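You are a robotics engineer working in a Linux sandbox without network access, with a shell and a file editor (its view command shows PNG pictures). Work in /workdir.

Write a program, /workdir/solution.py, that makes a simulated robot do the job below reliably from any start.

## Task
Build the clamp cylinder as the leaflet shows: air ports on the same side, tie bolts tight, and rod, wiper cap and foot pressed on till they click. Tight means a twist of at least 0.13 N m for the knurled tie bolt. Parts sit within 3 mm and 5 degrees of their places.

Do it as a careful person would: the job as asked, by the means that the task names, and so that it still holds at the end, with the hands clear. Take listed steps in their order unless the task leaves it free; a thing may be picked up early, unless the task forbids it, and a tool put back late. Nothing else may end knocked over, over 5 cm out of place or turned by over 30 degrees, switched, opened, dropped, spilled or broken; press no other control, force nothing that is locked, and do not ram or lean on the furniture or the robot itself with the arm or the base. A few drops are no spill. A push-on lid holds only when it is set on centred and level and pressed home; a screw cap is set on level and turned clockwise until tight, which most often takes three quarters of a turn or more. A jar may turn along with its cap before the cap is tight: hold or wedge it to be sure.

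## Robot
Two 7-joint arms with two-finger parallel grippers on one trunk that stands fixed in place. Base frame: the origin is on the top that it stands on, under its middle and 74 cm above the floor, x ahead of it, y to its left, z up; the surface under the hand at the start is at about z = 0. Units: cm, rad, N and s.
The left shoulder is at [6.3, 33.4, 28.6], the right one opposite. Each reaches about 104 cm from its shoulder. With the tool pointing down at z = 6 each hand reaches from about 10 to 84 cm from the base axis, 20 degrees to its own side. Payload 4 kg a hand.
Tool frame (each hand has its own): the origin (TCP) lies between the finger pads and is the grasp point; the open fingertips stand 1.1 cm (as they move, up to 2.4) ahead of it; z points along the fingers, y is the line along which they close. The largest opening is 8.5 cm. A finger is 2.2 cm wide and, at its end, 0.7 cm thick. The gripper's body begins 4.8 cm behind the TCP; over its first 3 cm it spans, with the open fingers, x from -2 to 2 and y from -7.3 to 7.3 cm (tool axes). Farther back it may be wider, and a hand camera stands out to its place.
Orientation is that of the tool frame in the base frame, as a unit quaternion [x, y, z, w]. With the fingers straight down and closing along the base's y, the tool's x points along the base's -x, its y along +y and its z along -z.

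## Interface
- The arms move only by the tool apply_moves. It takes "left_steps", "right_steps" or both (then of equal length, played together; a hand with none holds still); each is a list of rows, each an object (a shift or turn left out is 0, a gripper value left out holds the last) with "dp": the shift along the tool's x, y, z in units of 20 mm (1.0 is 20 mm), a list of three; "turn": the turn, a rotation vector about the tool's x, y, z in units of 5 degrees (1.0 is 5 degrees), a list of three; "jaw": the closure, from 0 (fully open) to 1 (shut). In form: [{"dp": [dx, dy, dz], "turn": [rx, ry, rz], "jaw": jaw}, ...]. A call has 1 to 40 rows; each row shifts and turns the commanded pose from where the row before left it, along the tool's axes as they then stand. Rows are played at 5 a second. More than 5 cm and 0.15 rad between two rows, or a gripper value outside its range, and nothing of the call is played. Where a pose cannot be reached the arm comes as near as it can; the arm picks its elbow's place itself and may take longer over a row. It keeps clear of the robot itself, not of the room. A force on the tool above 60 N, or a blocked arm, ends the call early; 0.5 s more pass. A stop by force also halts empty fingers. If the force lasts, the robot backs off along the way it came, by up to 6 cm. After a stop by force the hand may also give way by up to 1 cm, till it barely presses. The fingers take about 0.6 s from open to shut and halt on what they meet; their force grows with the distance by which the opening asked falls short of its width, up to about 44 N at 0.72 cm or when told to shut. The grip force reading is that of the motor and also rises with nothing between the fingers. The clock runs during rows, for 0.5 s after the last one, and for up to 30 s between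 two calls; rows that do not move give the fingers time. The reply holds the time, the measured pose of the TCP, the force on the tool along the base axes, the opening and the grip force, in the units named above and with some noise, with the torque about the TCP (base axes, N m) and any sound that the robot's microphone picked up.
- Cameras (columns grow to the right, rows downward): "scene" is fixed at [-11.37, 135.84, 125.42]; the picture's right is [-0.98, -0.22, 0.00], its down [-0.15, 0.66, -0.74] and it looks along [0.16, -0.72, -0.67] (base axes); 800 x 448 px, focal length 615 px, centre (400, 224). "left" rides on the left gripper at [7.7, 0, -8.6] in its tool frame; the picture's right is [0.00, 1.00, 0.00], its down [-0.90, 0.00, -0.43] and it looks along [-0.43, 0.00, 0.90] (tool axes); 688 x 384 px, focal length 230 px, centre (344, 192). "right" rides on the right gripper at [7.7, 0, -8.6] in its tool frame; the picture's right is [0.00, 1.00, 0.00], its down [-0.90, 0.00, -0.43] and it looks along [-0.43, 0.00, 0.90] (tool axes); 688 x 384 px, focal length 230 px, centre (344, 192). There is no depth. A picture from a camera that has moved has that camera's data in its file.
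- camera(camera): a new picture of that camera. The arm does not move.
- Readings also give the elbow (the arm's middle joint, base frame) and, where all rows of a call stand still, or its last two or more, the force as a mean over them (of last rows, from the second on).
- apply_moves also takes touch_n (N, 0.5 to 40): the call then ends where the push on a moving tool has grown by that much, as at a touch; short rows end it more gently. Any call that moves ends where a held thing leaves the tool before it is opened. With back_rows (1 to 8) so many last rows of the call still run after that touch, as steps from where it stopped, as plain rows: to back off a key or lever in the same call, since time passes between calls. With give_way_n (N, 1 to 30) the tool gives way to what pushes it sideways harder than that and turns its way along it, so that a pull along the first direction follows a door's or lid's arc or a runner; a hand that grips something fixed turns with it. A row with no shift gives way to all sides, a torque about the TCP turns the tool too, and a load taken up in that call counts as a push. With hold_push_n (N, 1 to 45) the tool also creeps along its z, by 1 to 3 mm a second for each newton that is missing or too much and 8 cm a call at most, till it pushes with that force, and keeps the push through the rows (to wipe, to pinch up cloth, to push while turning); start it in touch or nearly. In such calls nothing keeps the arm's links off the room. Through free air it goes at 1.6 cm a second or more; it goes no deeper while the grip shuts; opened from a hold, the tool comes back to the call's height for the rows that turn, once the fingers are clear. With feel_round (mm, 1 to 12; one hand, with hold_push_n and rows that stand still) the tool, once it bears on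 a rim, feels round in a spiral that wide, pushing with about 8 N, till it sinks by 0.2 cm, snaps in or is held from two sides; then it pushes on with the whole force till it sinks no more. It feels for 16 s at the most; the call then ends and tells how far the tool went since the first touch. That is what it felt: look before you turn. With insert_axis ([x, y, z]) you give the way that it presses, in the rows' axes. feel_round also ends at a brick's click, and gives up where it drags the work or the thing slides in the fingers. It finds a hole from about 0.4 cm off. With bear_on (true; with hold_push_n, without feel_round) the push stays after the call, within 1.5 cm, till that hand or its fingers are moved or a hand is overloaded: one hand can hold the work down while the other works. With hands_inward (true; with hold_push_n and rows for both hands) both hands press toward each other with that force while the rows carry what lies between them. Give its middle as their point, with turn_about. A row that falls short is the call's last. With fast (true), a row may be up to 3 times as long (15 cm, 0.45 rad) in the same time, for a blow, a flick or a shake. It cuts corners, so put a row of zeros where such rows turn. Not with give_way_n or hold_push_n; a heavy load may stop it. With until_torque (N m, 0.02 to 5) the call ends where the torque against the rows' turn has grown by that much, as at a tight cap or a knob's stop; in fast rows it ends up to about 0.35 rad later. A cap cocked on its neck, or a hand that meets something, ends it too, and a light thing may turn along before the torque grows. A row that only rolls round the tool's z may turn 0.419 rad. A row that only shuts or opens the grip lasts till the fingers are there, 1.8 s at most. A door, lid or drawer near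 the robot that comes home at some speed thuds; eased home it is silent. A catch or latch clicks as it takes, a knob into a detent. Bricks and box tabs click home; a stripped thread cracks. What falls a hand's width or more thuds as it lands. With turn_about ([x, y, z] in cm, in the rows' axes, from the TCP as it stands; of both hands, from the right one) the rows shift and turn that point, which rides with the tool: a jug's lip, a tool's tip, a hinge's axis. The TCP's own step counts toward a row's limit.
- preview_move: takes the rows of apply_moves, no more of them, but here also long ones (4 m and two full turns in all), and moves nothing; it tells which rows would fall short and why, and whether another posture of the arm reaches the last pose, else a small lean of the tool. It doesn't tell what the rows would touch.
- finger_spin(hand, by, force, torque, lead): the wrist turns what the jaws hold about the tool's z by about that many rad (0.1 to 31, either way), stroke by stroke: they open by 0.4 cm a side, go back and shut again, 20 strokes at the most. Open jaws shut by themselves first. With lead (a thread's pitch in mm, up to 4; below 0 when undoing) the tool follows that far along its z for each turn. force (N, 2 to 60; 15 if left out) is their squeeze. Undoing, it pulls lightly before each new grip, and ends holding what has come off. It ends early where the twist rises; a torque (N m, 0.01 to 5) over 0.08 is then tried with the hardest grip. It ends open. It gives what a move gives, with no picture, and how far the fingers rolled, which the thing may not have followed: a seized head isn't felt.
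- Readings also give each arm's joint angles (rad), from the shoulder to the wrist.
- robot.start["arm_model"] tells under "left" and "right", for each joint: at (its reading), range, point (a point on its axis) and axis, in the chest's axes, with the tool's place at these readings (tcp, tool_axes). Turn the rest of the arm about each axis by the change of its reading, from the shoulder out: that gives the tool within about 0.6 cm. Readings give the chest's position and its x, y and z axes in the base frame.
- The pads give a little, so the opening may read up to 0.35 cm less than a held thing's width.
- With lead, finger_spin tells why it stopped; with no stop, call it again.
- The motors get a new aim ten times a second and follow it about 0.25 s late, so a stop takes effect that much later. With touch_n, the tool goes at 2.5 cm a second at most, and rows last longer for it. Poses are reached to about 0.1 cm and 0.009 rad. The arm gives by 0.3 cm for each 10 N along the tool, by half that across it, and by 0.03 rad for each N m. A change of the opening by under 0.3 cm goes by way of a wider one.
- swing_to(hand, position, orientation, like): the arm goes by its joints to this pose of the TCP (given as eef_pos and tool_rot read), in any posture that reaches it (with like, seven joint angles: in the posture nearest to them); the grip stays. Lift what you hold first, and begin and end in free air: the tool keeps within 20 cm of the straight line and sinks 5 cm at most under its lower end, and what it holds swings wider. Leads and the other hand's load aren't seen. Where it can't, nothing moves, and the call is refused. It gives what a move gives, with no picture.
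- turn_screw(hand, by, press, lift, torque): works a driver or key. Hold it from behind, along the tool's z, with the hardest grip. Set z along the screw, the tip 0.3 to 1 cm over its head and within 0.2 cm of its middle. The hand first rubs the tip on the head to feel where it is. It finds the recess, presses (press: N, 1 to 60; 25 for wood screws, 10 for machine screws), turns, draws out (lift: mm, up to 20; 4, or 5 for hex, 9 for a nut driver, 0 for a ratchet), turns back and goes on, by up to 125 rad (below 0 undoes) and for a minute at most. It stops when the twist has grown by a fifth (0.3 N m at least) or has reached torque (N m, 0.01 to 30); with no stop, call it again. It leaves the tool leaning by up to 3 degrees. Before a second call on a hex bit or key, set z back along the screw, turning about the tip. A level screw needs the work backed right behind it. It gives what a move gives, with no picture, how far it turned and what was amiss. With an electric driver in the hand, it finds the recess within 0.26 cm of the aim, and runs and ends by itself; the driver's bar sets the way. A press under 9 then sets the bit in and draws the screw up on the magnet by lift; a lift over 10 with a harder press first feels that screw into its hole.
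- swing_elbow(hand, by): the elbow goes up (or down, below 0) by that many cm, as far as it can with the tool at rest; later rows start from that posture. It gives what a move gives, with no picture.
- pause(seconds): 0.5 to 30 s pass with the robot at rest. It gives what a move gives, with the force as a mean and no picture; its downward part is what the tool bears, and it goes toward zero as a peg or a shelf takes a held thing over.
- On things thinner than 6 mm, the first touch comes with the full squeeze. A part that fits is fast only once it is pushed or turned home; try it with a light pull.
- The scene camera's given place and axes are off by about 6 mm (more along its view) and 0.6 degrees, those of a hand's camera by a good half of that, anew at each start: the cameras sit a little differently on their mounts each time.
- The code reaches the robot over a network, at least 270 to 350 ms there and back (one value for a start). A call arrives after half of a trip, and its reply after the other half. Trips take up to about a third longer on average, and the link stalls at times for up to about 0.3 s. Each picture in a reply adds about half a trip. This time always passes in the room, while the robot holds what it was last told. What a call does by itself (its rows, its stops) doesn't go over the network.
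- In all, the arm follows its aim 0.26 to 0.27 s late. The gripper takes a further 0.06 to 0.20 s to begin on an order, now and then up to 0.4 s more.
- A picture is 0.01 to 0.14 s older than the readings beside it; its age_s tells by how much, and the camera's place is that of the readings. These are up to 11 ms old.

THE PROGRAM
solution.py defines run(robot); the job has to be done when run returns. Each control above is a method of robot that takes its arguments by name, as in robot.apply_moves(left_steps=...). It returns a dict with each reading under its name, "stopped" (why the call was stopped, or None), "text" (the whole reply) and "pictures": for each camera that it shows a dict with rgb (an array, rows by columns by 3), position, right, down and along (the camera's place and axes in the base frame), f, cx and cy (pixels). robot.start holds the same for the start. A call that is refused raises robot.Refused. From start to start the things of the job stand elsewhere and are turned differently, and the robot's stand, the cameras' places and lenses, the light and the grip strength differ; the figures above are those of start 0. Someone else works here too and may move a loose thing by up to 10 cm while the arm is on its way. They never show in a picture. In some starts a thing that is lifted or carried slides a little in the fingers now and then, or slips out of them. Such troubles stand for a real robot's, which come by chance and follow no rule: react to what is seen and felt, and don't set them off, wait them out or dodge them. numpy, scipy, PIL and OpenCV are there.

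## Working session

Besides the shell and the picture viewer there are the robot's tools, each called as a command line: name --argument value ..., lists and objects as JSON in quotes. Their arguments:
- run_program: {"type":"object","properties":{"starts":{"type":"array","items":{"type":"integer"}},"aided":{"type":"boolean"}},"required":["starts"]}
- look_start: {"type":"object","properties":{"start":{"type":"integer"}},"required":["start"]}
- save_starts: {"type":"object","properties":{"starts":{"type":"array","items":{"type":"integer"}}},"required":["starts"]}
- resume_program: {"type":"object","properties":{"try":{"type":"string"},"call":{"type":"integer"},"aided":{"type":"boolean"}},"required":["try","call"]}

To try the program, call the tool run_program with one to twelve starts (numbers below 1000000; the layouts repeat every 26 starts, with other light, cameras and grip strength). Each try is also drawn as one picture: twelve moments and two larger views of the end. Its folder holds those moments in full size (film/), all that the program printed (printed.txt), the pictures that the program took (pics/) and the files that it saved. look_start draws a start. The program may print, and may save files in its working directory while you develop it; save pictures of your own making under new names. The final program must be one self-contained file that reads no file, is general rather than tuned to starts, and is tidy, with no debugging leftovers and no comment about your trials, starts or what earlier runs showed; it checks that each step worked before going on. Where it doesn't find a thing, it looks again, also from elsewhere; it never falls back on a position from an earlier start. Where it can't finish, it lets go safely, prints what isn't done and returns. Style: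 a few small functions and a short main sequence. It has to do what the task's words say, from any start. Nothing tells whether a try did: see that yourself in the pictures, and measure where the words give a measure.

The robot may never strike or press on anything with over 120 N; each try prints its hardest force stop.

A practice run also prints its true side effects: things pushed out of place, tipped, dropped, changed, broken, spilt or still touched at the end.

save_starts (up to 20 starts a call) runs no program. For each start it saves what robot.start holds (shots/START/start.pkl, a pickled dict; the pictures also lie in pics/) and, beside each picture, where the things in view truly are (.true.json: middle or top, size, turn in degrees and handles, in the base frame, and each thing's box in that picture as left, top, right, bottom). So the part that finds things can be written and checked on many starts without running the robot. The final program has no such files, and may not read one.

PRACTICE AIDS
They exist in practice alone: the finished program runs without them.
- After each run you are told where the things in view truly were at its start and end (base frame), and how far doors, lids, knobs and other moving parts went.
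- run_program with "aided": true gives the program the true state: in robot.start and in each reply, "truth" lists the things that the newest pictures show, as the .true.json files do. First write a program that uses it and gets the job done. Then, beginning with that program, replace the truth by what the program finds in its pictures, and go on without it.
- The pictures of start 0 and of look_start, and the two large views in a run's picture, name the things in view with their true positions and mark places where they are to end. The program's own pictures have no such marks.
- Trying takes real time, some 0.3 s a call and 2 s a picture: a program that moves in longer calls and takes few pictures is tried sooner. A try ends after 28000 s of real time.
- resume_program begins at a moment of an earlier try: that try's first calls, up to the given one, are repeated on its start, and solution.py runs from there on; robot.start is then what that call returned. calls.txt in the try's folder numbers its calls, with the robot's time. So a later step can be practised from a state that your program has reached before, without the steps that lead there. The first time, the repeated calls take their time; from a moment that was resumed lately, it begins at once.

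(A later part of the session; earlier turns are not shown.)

```bash
cd /workdir; head -32 runs/005_start0/printed.txt; python3 -c "
import cv2,numpy as np
d='runs/005_start0/'
ims=[cv2.imread(d+n+'.png') for n in 'fix16 fix8 fix8b fix8c cap buf seal barrel rack rack2 rack3 red'.split()]
cv2.imwrite('tmp/a.png',np.vstack([np.hstack(ims[i:i+3]) for i in range(0,12,3)]))
"
```

```text
go left [30 20 25] -> [29.9  20.14 25.02] err [-0.1   0.14  0.02] [ 0.46 -0.23  0.  ] None t 3.0 []
  still 1 [29.92, 20.16, 25.04] [0.0, 1.0, 0.0, 0.001] [0.0, -0.7, -0.4] 4.0
  still 1 [29.92, 20.17, 25.04] [0.0, 1.0, 0.0, 0.001] [0.0, -0.2, -0.5] 5.1
  still 1 [29.92, 20.17, 25.04] [0.0, 1.0, 0.0, 0.001] [0.1, -0.7, -0.5] 6.1
  still 1 [29.92, 20.16, 25.04] [0.0, 1.0, 0.0, 0.001] [1.0, 0.5, -0.5] 7.2
  pause [29.92, 20.17, 25.04]
 step 0.1 [29.92, 20.16, 25.04] 10.1
 step 0.1 [30.0, 20.3, 25.04] 11.1
 step 0.05 [30.0, 20.3, 25.04] 12.2
 step -0.05 [30.0, 20.3, 25.05] 13.2
 step -0.2 [29.93, 20.06, 25.05] 14.3
 step 0.5 [29.97, 20.57, 25.05] 15.4
 step -0.5 [29.96, 20.03, 25.04] 16.4
 step 1 [29.97, 21.08, 25.04] 17.4
 step -1 [29.9, 20.07, 24.92] 18.5
  still 2 [29.92, 20.09, 24.93] [0.0, 1.0, 0.0, 0.001] [-0.6, -0.2, -0.6] 19.8
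go left [30  9 16] -> [30.    9.06 15.99] err [ 0.    0.06 -0.01] [0.11 0.11 0.  ] None t 21.5 []
  still 2 [30.01, 9.06, 16.02] [0.0, 1.0, 0.0, -0.001] [-0.1, 0.0, 0.4] 22.8
go left [30  9 16] -> [30.03  8.98 16.01] err [ 0.03 -0.02  0.01] [0.   0.11 0.  ] None t 24.4 []
go left [30  9 16] -> [30.03  8.99 16.02] err [ 0.03 -0.01  0.02] [0.   0.11 0.  ] None t 25.4 []
go left [30  9 16] -> [29.91  8.95 16.01] err [-0.09 -0.05  0.01] [0.   0.11 0.  ] None t 26.5 []
go left [32  9  8] -> [32.09  8.98  7.99] err [ 0.09 -0.02 -0.01] [ 0.23 -0.34  0.  ] None t 28.5 []
  still 2 [32.09, 8.98, 7.99] [0.0, 1.0, 0.002, 0.003] [-0.8, 0.5, 0.4] 30.6
go left [32  9  8] -> [32.03  9.15  8.01] err [0.03 0.15 0.01] [ -0.25  -0.25 -54.83] None t 33.8 []
  still 2 [32.03, 9.13, 8.02] [-0.302, 0.953, -0.003, 0.0] [0.5, -0.8, 0.3] 35.0
go left [32  9  8] -> [31.96  9.03  8.01] err [-0.04  0.03  0.01] [ 0.08  0.24 -0.  ] None t 39.5 []
  still 2 [32.0, 9.05, 8.0] [0.706, 0.708, 0.0, -0.002] [0.0, -0.6, -0.3] 40.8
go left [32  9 18] -> [31.97  8.95 17.95] err [-0.03 -0.05 -0.05] [ 0.11 -0.34  0.11] None t 44.6 []
time: 44.6
left_eef_pos: [31.97, 8.95, 17.95]
left_tool_rot: [-0.001, 1.0, 0.001, 0.003]
left_force: [0.4, 0.1, -0.5]
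```

View /workdir/tmp/a.png

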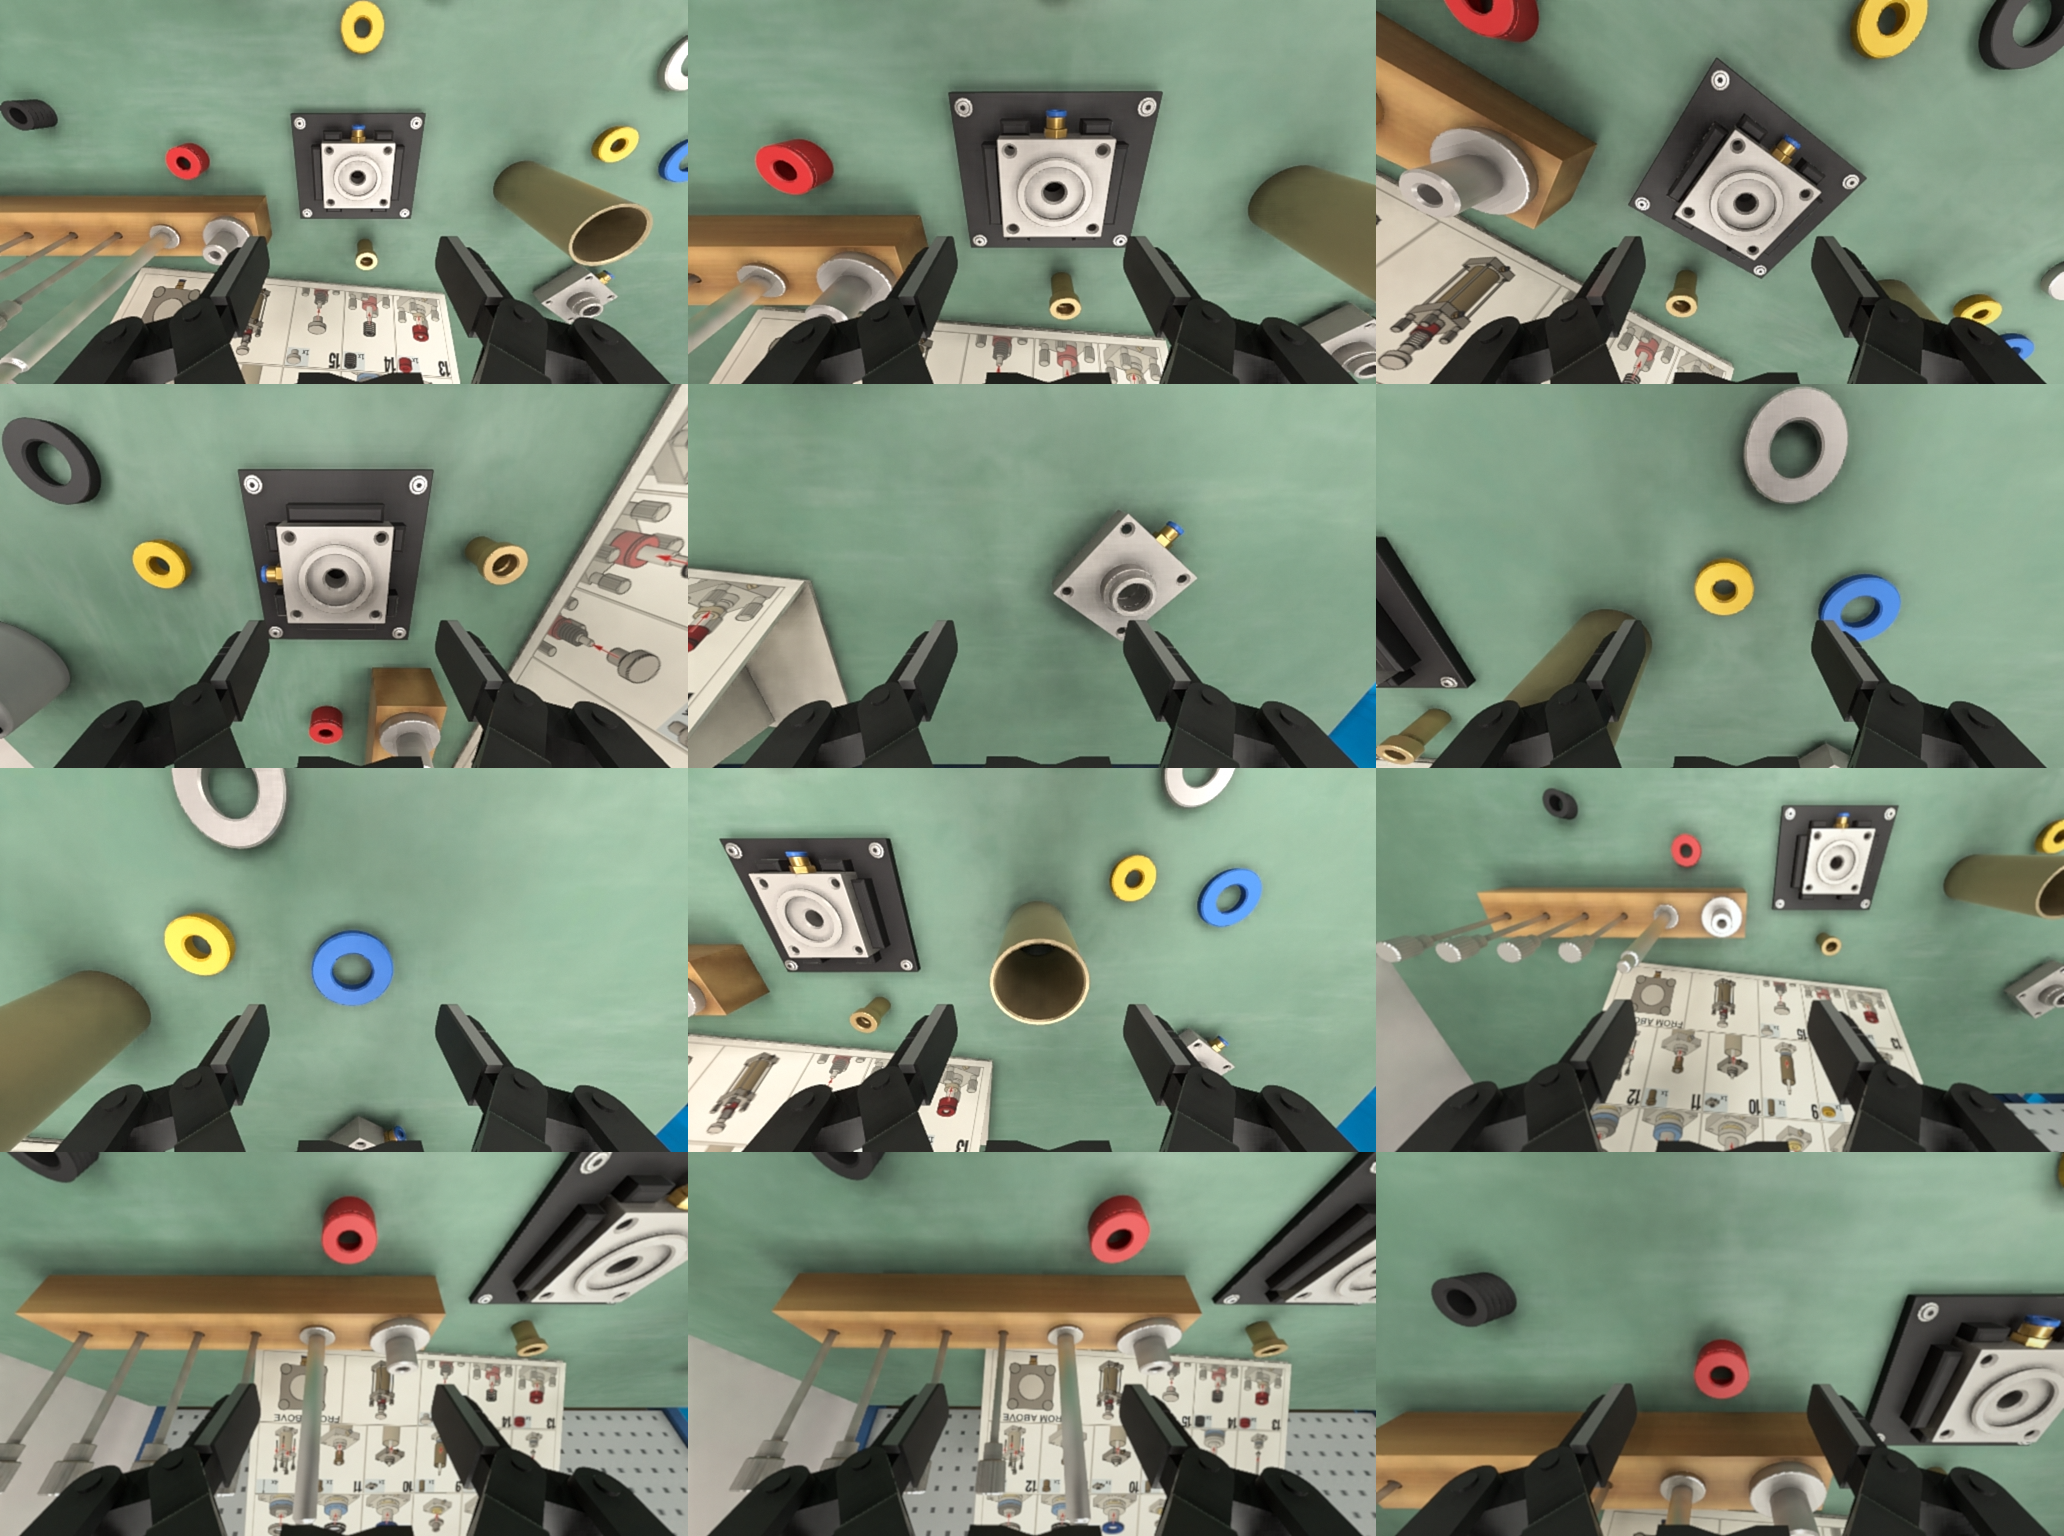

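```bash
cd /workdir; python3 -c "
import cv2,numpy as np
d='runs/005_start0/'
a=cv2.imread(d+'fix8.png')[80:260,250:490]
b=cv2.imread(d+'cap.png')[100:280,330:570]
c=cv2.imread(d+'rack2.png')[100:280,270:510]
e=cv2.imread('shots/8/pics/000_scene.png')[0:180,430:670]
f=lambda x:cv2.resize(x,None,fx=4,fy=4,interpolation=cv2.INTER_CUBIC)
cv2.imwrite('tmp/a.png',np.vstack([np.hstack([f(a),f(b)]),np.hstack([f(c),f(e)])]))
"
```

```text
(no output)
```

View /workdir/tmp/a.png

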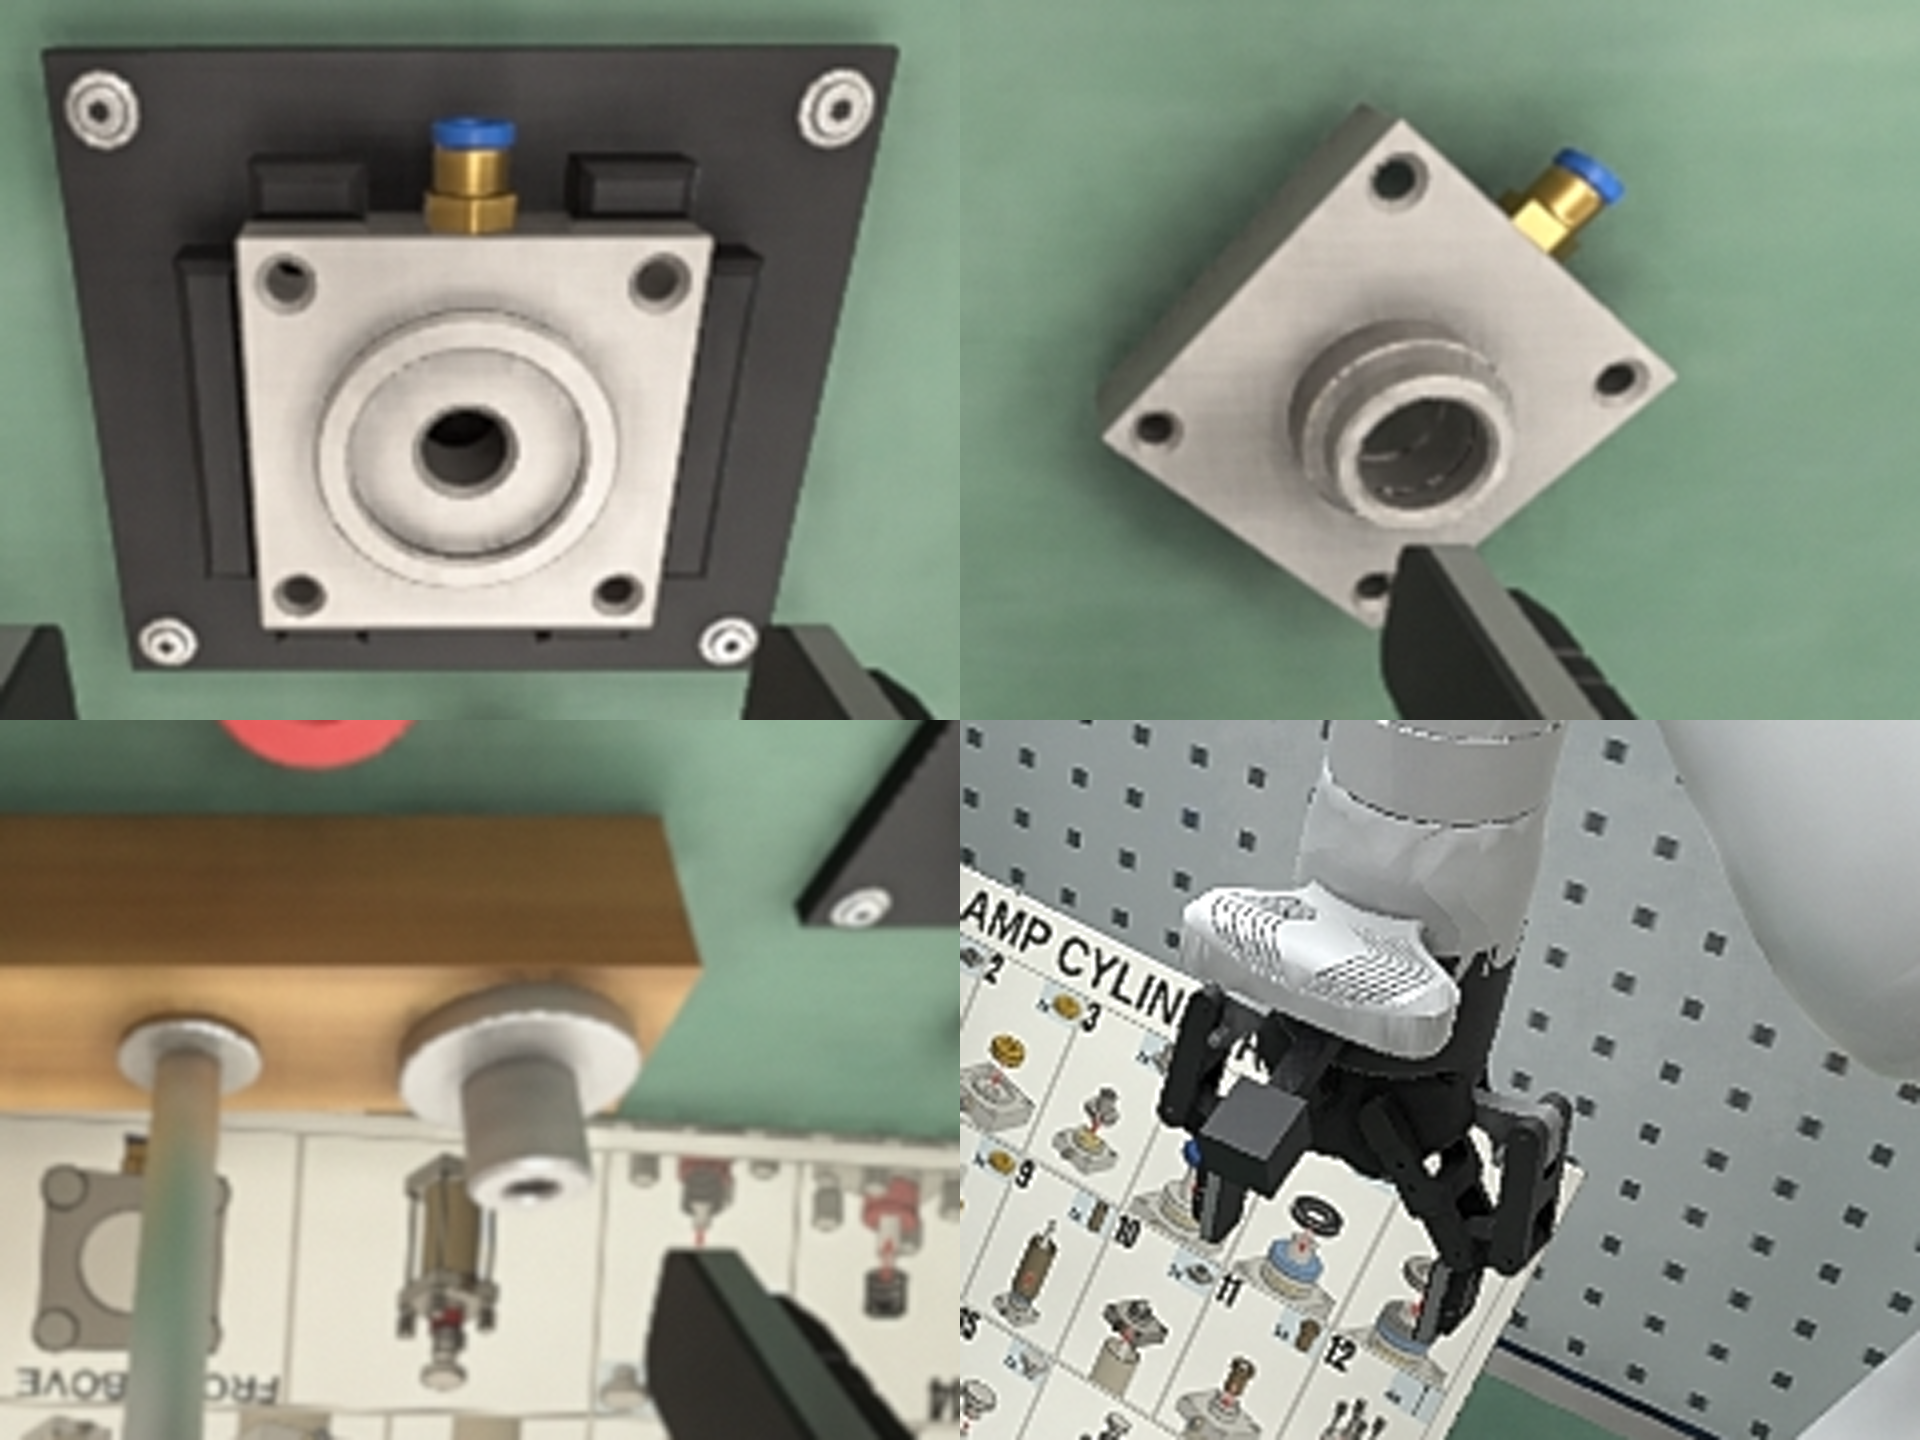

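```bash
cd /workdir; cat > dev/truth.py <<'EOF'
import json,numpy as np
def things(s):
    d={}
    for c in ['scene','left','right']:
        for th in json.load(open(f'/workdir/shots/{s%26}/pics/000_{c}.true.json'))['things']:
            d[(th['name'],tuple(th['centre']))]=th
    return list(d.values())
EOF
python3 -c "
import sys; sys.path.insert(0,'dev')
from truth import *
allp=[]
for s in range(26):
    T=things(s)
    pis=[t for t in T if t['name']=='piston'][0]['centre']
    L=[t for t in T if t['name'] not in('piston','piston rod','knurled tie bolt','leaflet')]
    out=[]
    for t in L:
        p=np.array(t['centre'][:2]); dl=np.linalg.norm(p-[6,33]); dr=np.linalg.norm(p-[6,-33]); d0=np.linalg.norm(p)
        allp.append((t['name'],*(p-pis[:2])))
        ok=(26<dl<68) or (26<dr<62)
        if not ok or d0<17: out.append(f\"{t['name']} {p} dl {dl:.0f} dr {dr:.0f} d0 {d0:.0f}\")
    m=min((np.linalg.norm(np.subtract(a['centre'][:2],b['centre'][:2]))-a['size'][0]/2-b['size'][0]/2) for a in L for b in L if a is not b)
    print(s,pis[:2],len(L),'mingap %.1f'%m,'; '.join(out))
import collections
for n in sorted({a[0] for a in allp}):
    P=np.array([a[1:] for a in allp if a[0]==n]); print(n,P.min(0),P.max(0))
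"
```

```text
0 [37.0, -3.5] 10 mingap 3.9 yellow buffer [28.1 36.6] dl 22 dr 73 d0 46; piston plate [20.6 39.9] dl 16 dr 74 d0 45; clamp foot [  2.5 -15.5] dl 49 dr 18 d0 16
1 [37.0, -8.5] 11 mingap 5.7 front end cap [21.  44.7] dl 19 dr 79 d0 49
2 [37.0, -3.5] 9 mingap 6.1 blue piston seal [31.1 37.4] dl 25 dr 75 d0 49; piston plate [16.7 33.4] dl 11 dr 67 d0 37; cylinder barrel [ 7.  12.4] dl 21 dr 45 d0 14
3 [37.0, -3.5] 11 mingap 4.0 blue piston seal [21.5 32.7] dl 16 dr 68 d0 39; black guide ring [13.1 42.2] dl 12 dr 76 d0 44
4 [37.0, 6.5] 11 mingap 4.3 yellow buffer [21.4 34.3] dl 15 dr 69 d0 40; black guide ring [16.4 42.2] dl 14 dr 76 d0 45; piston plate [ 2.4 43.9] dl 11 dr 77 d0 44
5 [37.0, -3.5] 11 mingap 3.2 blue piston seal [26.9 26.2] dl 22 dr 63 d0 38; dust boot [14.7  5.9] dl 28 dr 40 d0 16
6 [37.0, -13.5] 11 mingap 4.6 black guide ring [14.2  2.2] dl 32 dr 36 d0 14; cylinder barrel [16.9 31.1] dl 11 dr 65 d0 35
7 [37.0, -13.5] 11 mingap 4.2 yellow buffer [20.4 33. ] dl 14 dr 68 d0 39; blue piston seal [23.7 50.7] dl 25 dr 86 d0 56; cylinder barrel [30.6 32.4] dl 25 dr 70 d0 45; red wiper cap [ 23.2 -35.3] dl 70 dr 17 d0 42
8 [37.0, -3.5] 10 mingap 3.0 black guide ring [20.9 28.1] dl 16 dr 63 d0 35; cylinder barrel [24.7 39.2] dl 20 dr 75 d0 46; clamp foot [13.2 -8.6] dl 42 dr 25 d0 16
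9 [37.0, -8.5] 11 mingap 4.4 yellow buffer [15.2 40. ] dl 12 dr 74 d0 43; piston plate [26.1 40.8] dl 22 dr 76 d0 48
10 [37.0, -3.5] 11 mingap 5.3 piston plate [22.9 43.8] dl 20 dr 79 d0 49
11 [37.0, -3.5] 11 mingap 4.1 piston plate [19.3 35.6] dl 14 dr 70 d0 40; front end cap [ 9.2 43.7] dl 11 dr 77 d0 45; red wiper cap [  4.8 -16.2] dl 49 dr 17 d0 17
12 [32.0, 1.5] 10 mingap 3.8 blue piston seal [28.2 28.2] dl 23 dr 65 d0 40; black guide ring [19.5 38. ] dl 14 dr 72 d0 43; bronze bush [20.6 29. ] dl 15 dr 64 d0 36; clamp foot [ 8.2 11.6] dl 22 dr 45 d0 14
13 [32.0, -8.5] 11 mingap 5.2 yellow buffer [28.5 29.8] dl 23 dr 67 d0 41; black guide ring [23.6 46.8] dl 22 dr 82 d0 52; front end cap [ 8.1 44.3] dl 11 dr 77 d0 45; clamp foot [ 21.4 -33.9] dl 69 dr 15 d0 40
14 [37.0, -3.5] 10 mingap 3.6 black guide ring [11.5 46.5] dl 15 dr 80 d0 48; cylinder barrel [16.8 31.3] dl 11 dr 65 d0 36; clamp foot [ 28.9 -38. ] dl 75 dr 23 d0 48
15 [32.0, -18.5] 11 mingap 3.3 blue piston seal [29.3 40.3] dl 24 dr 77 d0 50; cylinder barrel [12.2 -0.6] dl 34 dr 33 d0 12; dust boot [ 23.7 -43.7] dl 79 dr 21 d0 50
16 [37.0, -23.5] 11 mingap 4.7 
17 [37.0, 1.5] 11 mingap 5.4 yellow buffer [30.2 40.5] dl 25 dr 77 d0 51; blue piston seal [29.  30.9] dl 23 dr 68 d0 42; piston plate [12.7 48.2] dl 17 dr 81 d0 50
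18 [37.0, 1.5] 11 mingap 5.0 black guide ring [27.7 38.9] dl 22 dr 75 d0 48; piston plate [17.6 47.1] dl 18 dr 81 d0 50; bronze bush [10.1 -5.7] dl 39 dr 28 d0 12
19 [32.0, -18.5] 11 mingap 3.2 black guide ring [ 8.9 -0.4] dl 34 dr 33 d0 9; cylinder barrel [24.4 38.9] dl 19 dr 74 d0 46; clamp foot [ 23.  -46.9] dl 82 dr 22 d0 52
20 [37.0, -8.5] 11 mingap 3.8 front end cap [25.4 37.9] dl 20 dr 74 d0 46; red wiper cap [ 23.7 -36.1] dl 71 dr 18 d0 43
21 [32.0, 1.5] 11 mingap 6.4 yellow buffer [-4.1 36.4] dl 11 dr 70 d0 37; blue piston seal [22.5 32.1] dl 17 dr 67 d0 39; cylinder barrel [14.4 53.9] dl 23 dr 87 d0 56
22 [37.0, -23.5] 11 mingap 6.5 piston plate [26.1 38. ] dl 21 dr 74 d0 46
23 [37.0, -3.5] 11 mingap 5.5 yellow buffer [18.1 31.1] dl 12 dr 65 d0 36; black guide ring [30.5 34. ] dl 25 dr 71 d0 46; piston plate [24.8 42.6] dl 21 dr 78 d0 49; red wiper cap [ 28.3 -32.1] dl 69 dr 22 d0 43
24 [37.0, -13.5] 11 mingap 4.0 yellow buffer [14.  -2.4] dl 36 dr 32 d0 14; blue piston seal [24.8 40. ] dl 20 dr 75 d0 47; red wiper cap [ 19.9 -38.3] dl 73 dr 15 d0 43; clamp foot [ 9.8 -9.1] dl 42 dr 24 d0 13
25 [37.0, -13.5] 11 mingap 3.6 black guide ring [22.3 28.1] dl 17 dr 63 d0 36; front end cap [31.6 30.1] dl 26 dr 68 d0 44
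black guide ring [-25.5   4.1] [16.4 60.6]
blue piston seal [-29.4   1.8] [13.3 64.2]
bronze bush [-26.9 -20.5] [11.5 28.5]
clamp foot [-34.5 -36.7] [18.7 10.1]
cylinder barrel [-30.   15.5] [ 4.1 57.4]
dust boot [-25.1 -36. ] [16.9 11. ]
front end cap [-27.8  24.8] [15.5 66. ]
piston plate [-34.6  17.8] [ 9.4 64.2]
red wiper cap [-32.2 -28.6] [13.6 24.4]
yellow buffer [-36.1  -6.9] [16.9 50.1]
```

```bash
cd /workdir; cat > dev/lib0.py <<'EOF'
import numpy as np, cv2, pickle
from scipy.spatial.transform import Rotation as Rot
CAM=np.array([7.7,0,-8.6]); ALONG=np.array([-0.431,0,0.902])
def down(yaw,tilt=0):
    """tilt>0: camera high"""
    return Rot.from_euler('z',yaw,degrees=True)*Rot.from_quat([0,1,0,0])*Rot.from_euler('y',tilt,degrees=True)
class Bot:
    def __init__(s,robot):
        s.r=robot; s.last=robot.start; s.log=[]; s.cmd={h:s.pose(h) for h in ('left','right')}; s.verbose=True
    def pose(s,h):
        return np.array(s.last[h+'_eef_pos'],float), Rot.from_quat(s.last[h+'_tool_rot'])
    def rows(s,p0,R0,p1,R1,step=4.5,ang=0.14,jaw=None):
        rv=(R0.inv()*R1).as_rotvec()
        n=max(1,int(np.ceil(max(np.linalg.norm(p1-p0)/step,np.linalg.norm(rv)/ang))))
        out=[];R=R0
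        for i in range(n):
            row={'dp':list(map(float,R.inv().apply((p1-p0)/n)/2)),'turn':list(map(float,np.degrees(rv/n)/5))}
            if jaw is not None: row['jaw']=jaw
            out.append(row); R=R*Rot.from_rotvec(rv/n)
        return out
    def go(s,h,p,R=None,jaw=None,step=4.5,still=0,**kw):
        p0,R0=s.cmd[h]; R=R0 if R is None else R; p=np.array(p,float)
        rows=s.rows(p0,R0,p,R,step=step,jaw=jaw)+[{}]*still
        for i in range(0,len(rows),40):
            s.last=s.r.apply_moves(**{h+'_steps':rows[i:i+40]},**kw)
        q,Q=s.pose(h)
        s.cmd[h]=(q,Q) if s.last['stopped'] or np.linalg.norm(q-p)>1.5 else (p,R)
        if s.verbose: print('go',h,np.round(p,2),'err',np.round(q-p,2),np.round(np.degrees((Q*R.inv()).as_rotvec()),2),'F',s.last[h+'_force'],'gap',s.last[h+'_finger_gap'],s.last['stopped'],'t',s.last['time'])
        return s.last
    def jaw(s,h,j):
        s.last=s.r.apply_moves(**{h+'_steps':[{'jaw':j}]})
        if s.verbose: print('jaw',j,s.last[h+'_finger_gap'],s.last[h+'_gripper_force'])
    def pic(s,h,name=None):
        r=s.r.camera(camera=h)
        p=r['pictures'][h]
        s.log.append((name,h,dict(r),dict(s.last)))
        return p
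    def save(s): pickle.dump(s.log,open('log.pkl','wb'))
EOF
cat dev/lib0.py > solution.py; cat >> solution.py <<'EOF'
def run(robot):
    b=Bot(robot)
    h='left'
    print(down(0,30).apply(CAM))
    r=robot.preview_move(left_steps=b.rows(*b.cmd[h],np.array([17,33,2]),down(0),step=100,ang=9)); print({k:v for k,v in r.items() if k!='truth'})
    r=robot.preview_move(left_steps=b.rows(*b.cmd[h],np.array([30,10,12]),down(-60),step=100,ang=9)); print(r['text'])
    r=robot.preview_move(left_steps=b.rows(*b.cmd[h],np.array([40,40,12]),down(90),step=10,ang=0.5)); print(r['text'])
    b.go(h,[40,56,20],down(-60)); b.go(h,[40,56,4],down(-60))
    for j in (0,0.2,0.4,0.55,0.7,0.85,1.0):
        b.jaw(h,j)
        b.go(h,[40,56,0],touch_n=3,step=0.2)
        if j==0: print(b.last['text'])
        b.last=robot.apply_moves(left_steps=[{}]*3); print('   after',b.last['left_eef_pos'],b.last['left_force'],b.last['left_finger_gap'])
        b.go(h,[40,56,3.2],down(-60))
    b.jaw(h,0)
    b.go(h,[40,56,20]); b.go(h,[30,9,20])
    b.verbose=False
    F=np.array([30,10,2.5])
    for yaw,tilt,z in ((0,0,8),(0,0,16),(-60,0,8),(-120,0,8),(-120,30,8),(-180,0,9),(-180,0,18),(-180,-25,12),(-90,-25,8),(-90,0,12)):
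        b.go(h,F*[1,1,0]+[0,0,z],down(yaw,tilt),still=2); b.pic(h,f'fix{yaw}_{tilt}_{z}'); print(yaw,tilt,b.last['left_joint angles'],b.last['left_eef_pos'])
    b.go(h,[30,10,22]); b.go(h,[40,45,25])
    h='right'
    b.go(h,[30,10,26],down(0))
    for yaw,tilt,z in ((0,0,10),(0,0,16),(-45,0,10),(-90,0,10),(-90,30,9),(-90,0,20),(-135,0,10),(-180,0,10),(-180,-20,12)):
        b.go(h,F*[1,1,0]+[0,0,z],down(yaw,tilt),still=2); b.pic(h,f'fix{yaw}_{tilt}_{z}'); print(yaw,tilt,b.last['right_joint angles'],b.last['right_eef_pos'])
    b.save()
EOF
```

```text
(no output)
```

run_program --starts '[0]'

```text
start 0: the program ran to its end; ended at 118 s after 77 calls; force stops 0; side effects: none; picture: runs/006_start0/film.png
truly, at the start (base frame, cm): yellow buffer middle [28.1, 36.6, 0.5], turned -99.0 degrees; yellow buffer middle [18.2, 10.2, 0.5], turned 116.0 degrees; piston middle [37.0, -3.5, 4.8], turned -90.0 degrees; blue piston seal middle [29.8, 45.4, 0.4], turned 100.0 degrees; black guide ring middle [13.5, 16.8, 0.4], turned 90.0 degrees; piston plate middle [20.6, 39.9, 0.4], turned 115.0 degrees; cylinder barrel middle [32.8, 28.5, 5.0], turned 105.0 degrees; front end cap middle [48.5, 40.8, 2.0], turned -128.0 degrees; bronze bush middle [41.4, 11.3, 1.6], turned 48.0 degrees; piston rod middle [37.0, -10.3, 10.2], turned -90.0 degrees; red wiper cap middle [29.7, -7.7, 1.0], turned -17.0 degrees; clamp foot middle [2.5, -15.5, 1.4], turned -13.0 degrees; knurled tie bolt middle [37.0, -15.5, 7.7], turned -90.0 degrees; knurled tie bolt middle [37.0, -20.3, 7.7], turned -90.0 degrees; knurled tie bolt middle [37.0, -25.1, 7.7], turned -90.0 degrees; knurled tie bolt middle [37.0, -29.9, 7.7], turned -90.0 degrees
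truly, at the end (base frame, cm): yellow buffer middle [28.1, 36.6, 0.5], turned -99.0 degrees; yellow buffer middle [18.2, 10.2, 0.5], turned 116.0 degrees; piston middle [37.0, -3.5, 4.8], turned -90.0 degrees; blue piston seal middle [29.8, 45.4, 0.4], turned 100.0 degrees; black guide ring middle [13.5, 16.8, 0.4], turned 90.0 degrees; piston plate middle [20.6, 39.9, 0.4], turned 115.0 degrees; cylinder barrel middle [32.8, 28.5, 5.0], turned 105.0 degrees; front end cap middle [48.5, 40.8, 2.0], turned -128.0 degrees; bronze bush middle [41.4, 11.3, 1.6], turned 48.0 degrees; dust boot middle [25.0, -21.7, 1.0], turned 146.0 degrees; piston rod middle [37.0, -10.3, 10.2], turned -90.0 degrees; red wiper cap middle [29.7, -7.7, 1.0], turned -17.0 degrees; clamp foot middle [2.5, -15.5, 1.4], turned -13.0 degrees; knurled tie bolt middle [37.0, -15.5, 7.7], turned -90.0 degrees; knurled tie bolt middle [37.0, -20.3, 7.7], turned -90.0 degrees; knurled tie bolt middle [37.0, -25.1, 7.7], turned -90.0 degrees
-0.6, -0.1, -0.6] gap 1.26 stopped in row 6 (left hand): the force on the tool changed by as much as was asked; the commanded pose now lies on the row's line, as far along as the tool got t 40.8
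   after [39.98, 56.05, 2.44] [-0.3, 0.5, 1.1] 1.26
go left [40.  56.   3.2] err [-0.04  0.08  0.  ] [ 0.26 -0.02  0.16] F [0.2, 0.0, -0.7] gap 1.26 None t 43.3
jaw 1.0 0.01 31.7
go left [40. 56.  0.] err [ 0.   -0.04  2.38] [ 0.26 -0.02 -0.  ] F [0.0, -0.2, 0.8] gap 0.01 stopped in row 6 (left hand): the force on the tool changed by as much as was asked; the commanded pose now lies on the row's line, as far along as the tool got t 46.6
   after [40.01, 55.97, 2.39] [-0.3, -0.4, 0.7] 0.01
go left [40.  56.   3.2] err [0.09 0.04 0.06] [-0.27 -0.24 -0.  ] F [-0.1, 1.2, 0.8] gap 0.01 None t 49.1
jaw 0 8.47 0.0
go left [40. 56. 20.] err [-0.02  0.04 -0.03] [-0.02 -0.26 -0.  ] F [0.6, -0.3, 0.0] gap 8.47 None t 52.6
go left [30.  9. 20.] err [0.17 0.19 0.06] [-0.21 -0.14 -0.  ] F [-0.8, 0.2, 0.2] gap 8.47 None t 56.4
0 0 [1.452, 0.604, 0.977, 2.218, -0.799, 0.723, -3.058] [30.12, 9.96, 8.08]
0 0 [1.738, 0.616, 1.452, 2.119, -0.721, 1.065, -3.056] [30.19, 9.96, 16.03]
-60 0 [1.45, 0.604, 0.979, 2.215, -0.791, 0.731, -2.014] [30.16, 10.06, 8.17]
-120 0 [1.248, 0.503, 0.668, 2.211, -0.574, 0.599, -1.199] [30.23, 10.02, 8.12]
-120 30 [1.785, 0.836, 0.984, 2.032, -0.264, 0.81, -1.765] [30.2, 9.97, 8.17]
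-180 0 [1.007, 0.422, 0.33, 2.194, -0.262, 0.557, -0.483] [30.15, 10.0, 9.21]
-180 0 [1.086, 0.227, 0.4, 2.068, -0.122, 0.862, -0.62] [30.15, 10.04, 18.16]
-180 -25 [0.784, 0.588, 0.342, 1.857, -0.414, 1.162, -0.206] [30.16, 10.02, 12.14]
-90 -25 [0.71, 0.457, 0.424, 2.45, -1.417, 0.599, -0.576] [30.24, 10.02, 8.23]
-90 0 [1.508, 0.492, 1.021, 2.168, -0.599, 0.794, -1.67] [30.21, 10.05, 12.17]
0 0 [0.82, 0.698, -0.382, 1.634, 0.319, 0.871, 1.813] [29.97, 9.92, 9.99]
0 0 [0.796, 0.614, -0.424, 1.56, 0.281, 1.026, 1.843] [29.91, 10.0, 16.06]
-45 0 [0.946, 0.672, -0.178, 1.634, 0.148, 0.848, 1.169] [30.01, 9.99, 9.91]
-90 0 [1.075, 0.656, 0.021, 1.646, -0.012, 0.836, 0.524] [29.96, 9.95, 9.95]
-90 30 [0.459, 0.651, -0.548, 2.101, -0.251, 0.059, 0.974] [29.98, 9.99, 8.92]
-90 0 [1.063, 0.524, 0.009, 1.51, -0.005, 1.11, 0.52] [29.99, 9.87, 19.99]
-135 0 [1.173, 0.656, 0.182, 1.653, -0.15, 0.846, -0.141] [29.94, 9.8, 10.0]
-180 0 [1.316, 0.682, 0.408, 1.649, -0.332, 0.88, -0.773] [30.01, 10.02, 9.96]
-180 -20 [1.044, 0.775, 0.274, 1.414, -0.471, 1.26, -0.611] [29.98, 10.01, 11.95]
```

```bash
cd /workdir; head -60 runs/006_start0/printed.txt | cut -c1-900
```

```text
[-2.36839561  0.         11.29781847]
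{'stopped': None, 'text': 'left hand would fall short: row 1 (row 1: joint 4 at its end (1 is at the shoulder); short by 14.1 cm and 0.0 rad; no clear posture reaches the last pose from here; it does with the tool turned by [-0.367, 0.367, 0.0] rad about the base axes)', 'left hand would fall short': 'row 1 (row 1: joint 4 at its end (1 is at the shoulder); short by 14.1 cm and 0.0 rad; no clear posture reaches the last pose from here; it does with the tool turned by [-0.367, 0.367, 0.0] rad about the base axes)', 'pictures': {}}
every row is in reach
every row is in reach
go left [40. 56. 20.] err [-0.06  0.11  0.02] [-0.14  0.21 -0.26] F [0.7, -0.2, -0.2] gap 8.52 None t 3.5
go left [40. 56.  4.] err [-0.16  0.09  0.03] [-0.14  0.21 -0.1 ] F [0.1, 0.5, 0.4] gap 8.52 None t 5.1
jaw 0 8.52 0.0
go left [40. 56.  0.] err [-0.06 -0.01  1.08] [ 0.   0.  -0.1] F [0.0, -0.8, 0.0] gap 8.52 stopped in row 16 (left hand): the force on the tool changed by as much as was asked; the commanded pose now lies on the row's line, as far along as the tool got t 10.2
time: 10.2
left_eef_pos: [39.94, 55.99, 1.08]
left_tool_rot: [0.501, 0.866, 0.0, 0.0]
left_force: [0.0, -0.8, 0.0]
left_moment: [0.04, -0.04, 0.0]
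left_finger_gap: 8.52
left_gripper_force: 0.3
left_joint angles: [-0.262, 0.754, 0.487, 1.998, -0.66, 0.55, -0.876]
left_elbow: [33.82, 40.99, 59.18]
right_eef_pos: [45.16, -8.54, 31.01]
right_tool_rot: [0.0, 1.0, 0.001, 0.0]
right_force: [0.2, -0.3, -0.4]
right_moment: [-0.01, 0.01, 0.01]
right_finger_gap: 8.51
right_gripper_force: 0.0
right_joint angles: [0.3, 0.401, -0.389, 1.377, 0.152, 1.391, 2.454]
right_elbow: [21.85, -29.0, 67.43]
left joints allow a turn about the tool's z of: [5.585, -2.618]
chest position: [-0.01, 0.01, 28.57]
chest axes: [[1.0, 0.0, 0.0], [0.0, 1.0, 0.0], [0.0, 0.0, 1.0]]
stopped in row 16 (left hand): the force on the tool changed by as much as was asked; the commanded pose now lies on the row's line, as far along as the tool got
   after [39.97, 56.01, 1.08] [-0.1, 0.3, 1.0] 8.52
go left [40.  56.   3.2] err [-0.05 -0.02  0.12] [ 0.   0.  -0.1] F [-0.5, -0.3, 0.5] gap 8.52 None t 12.8
jaw 0.2 6.87 0.0
go left [40. 56.  0.] err [0.   0.09 1.68] [ 0.   0.  -0.1] F [-0.7, -0.4, 0.7] gap 6.87 stopped in row 10 (left hand): the force on the tool changed by as much as was asked; the commanded pose now lies on the row's line, as far along as the tool got t 16.8
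   after [40.0, 56.08, 1.68] [-0.1, -0.1, -0.1] 6.87
go left [40.  56.   3.2] err [ 0.   -0.02 -0.01] [-0.06 -0.1   0.41] F [0.8, -0.6, 0.9] gap 6.87 None t 19.4
jaw 0.4 5.13 0.1
go left [40. 56.  0.] err [ 0.01 -0.06  2.07] [-0.1   0.06  0.25] F [0.1, 0.0, 0.2] gap 5.13 stopped in row 8 (left hand): the force on the tool changed by as much as was asked; the commanded pose now lies on the row's line, as far along as the tool got t 23.0
   after [40.02, 55.95, 2.07] [-0.5, 0.1, 1.0] 5.13
go left [40.  56.   3.2] err [0.05 0.02 0.  ] [-0.06 -0.1  -0.1 ] F [1.3, 0.2, -0.6] gap 5.13 None t 25.5
jaw 0.55 3.82 0.1
go left [40. 56.  0.] err [ 0.02 -0.04  2.26] [-0.1   0.06 -0.1 ] F [-0.4, -0.6, 0.8] gap 3.82 stopped in row 7 (left hand): the force on the tool changed by as much as was asked; the commanded pose now lies on the row's line, as far along as the tool got t 28.9
   after [40.02, 56.07, 2.27] [-0.3, 0.0, 0.7] 3.82
go left [40.  56.   3.2] err [-0.03  0.04  0.  ] [-0.06 -0.1  -0.1 ] F [-0.6, -0.4, -0.4] gap 3.82 None t 31.4
jaw 0.7 2.52 0.0
go left [40. 56.  0.] err [0.01 0.01 2.39] [ 0.21  0.14 -0.1 ] F [0.9, 0.5, 1.0] gap 2.52 stopped in row 6 (left hand): the force on the tool changed by as much as was asked; the commanded pose now lies on the row's line, as far along as the tool got t 35.0
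   after [40.02, 56.01, 2.39] [-0.3, -0.4, 0.9] 2.52
go left [40.  56.   3.2] err [-0.03  0.07  0.03] [-0.11 -0.2  -0.  ] F [0.6, 0.4, 0.0] gap 2.52 None t 37.5
jaw 0.85 1.26 0.1
go left [40. 56.  0.] err [-0.03  0.05  2.43] [-0.11 -0.2  -0.  ] F [-0.6, -0.1, -0.6] gap 1.26 stopped in row 6 (left hand): the force on the tool changed by as much as was asked; the commanded pose now lies on the row's line, as far along as the tool got t 40.8
   after [39.98, 56.05, 2.44] [-0.3, 0.5, 1.1] 1.26
go left [40.  56.   3.2] err [-0.04  0.08  0.  ] [ 0.26 -0.02  0.16] F [0.2, 0.0, -0.7] gap 1.26 None t 43.3
jaw 1.0 0.01 31.7
go left [40. 56.  0.] err [ 0.   -0.04  2.38] [ 0.26 -0.02 -0.  ] F [0.0, -0.2, 0.8] gap 0.01 stopped in row 6 (left hand): the force on the tool changed by as much as was asked; the commanded pose now lies on the row's line, as far along as the tool got t 46.6
   after [40.01, 55.97, 2.39] [-0.3, -0.4, 0.7] 0.01
go left [40.  56.   3.2] err [0.09 0.04 0.06] [-0.27 -0.24 -0.  ] F [-0.1, 1.2, 0.8] gap 0.01 None t 49.1
jaw 0 8.47 0.0
go left [40. 56. 20.] err [-0.02  0.04 -0.03] [-0.02 -0.26 -0.  ] F [0.6, -0.3, 0.0] gap 8.47 None t 52.6
go left [30.  9. 20.] err [0.17 0.19 0.06] [-0.21 -0.14 -0.  ] F [-0.8, 0.2, 0.2] gap 8.47 None t 56.4
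0 0 [1.452, 0.604, 0.977, 2.218, -0.799, 0.723, -3.058] [30.12, 9.96, 8.08]
0 0 [1.738, 0.616, 1.452, 2.119, -0.721, 1.065, -3.056] [30.19, 9.96, 16.03]
```

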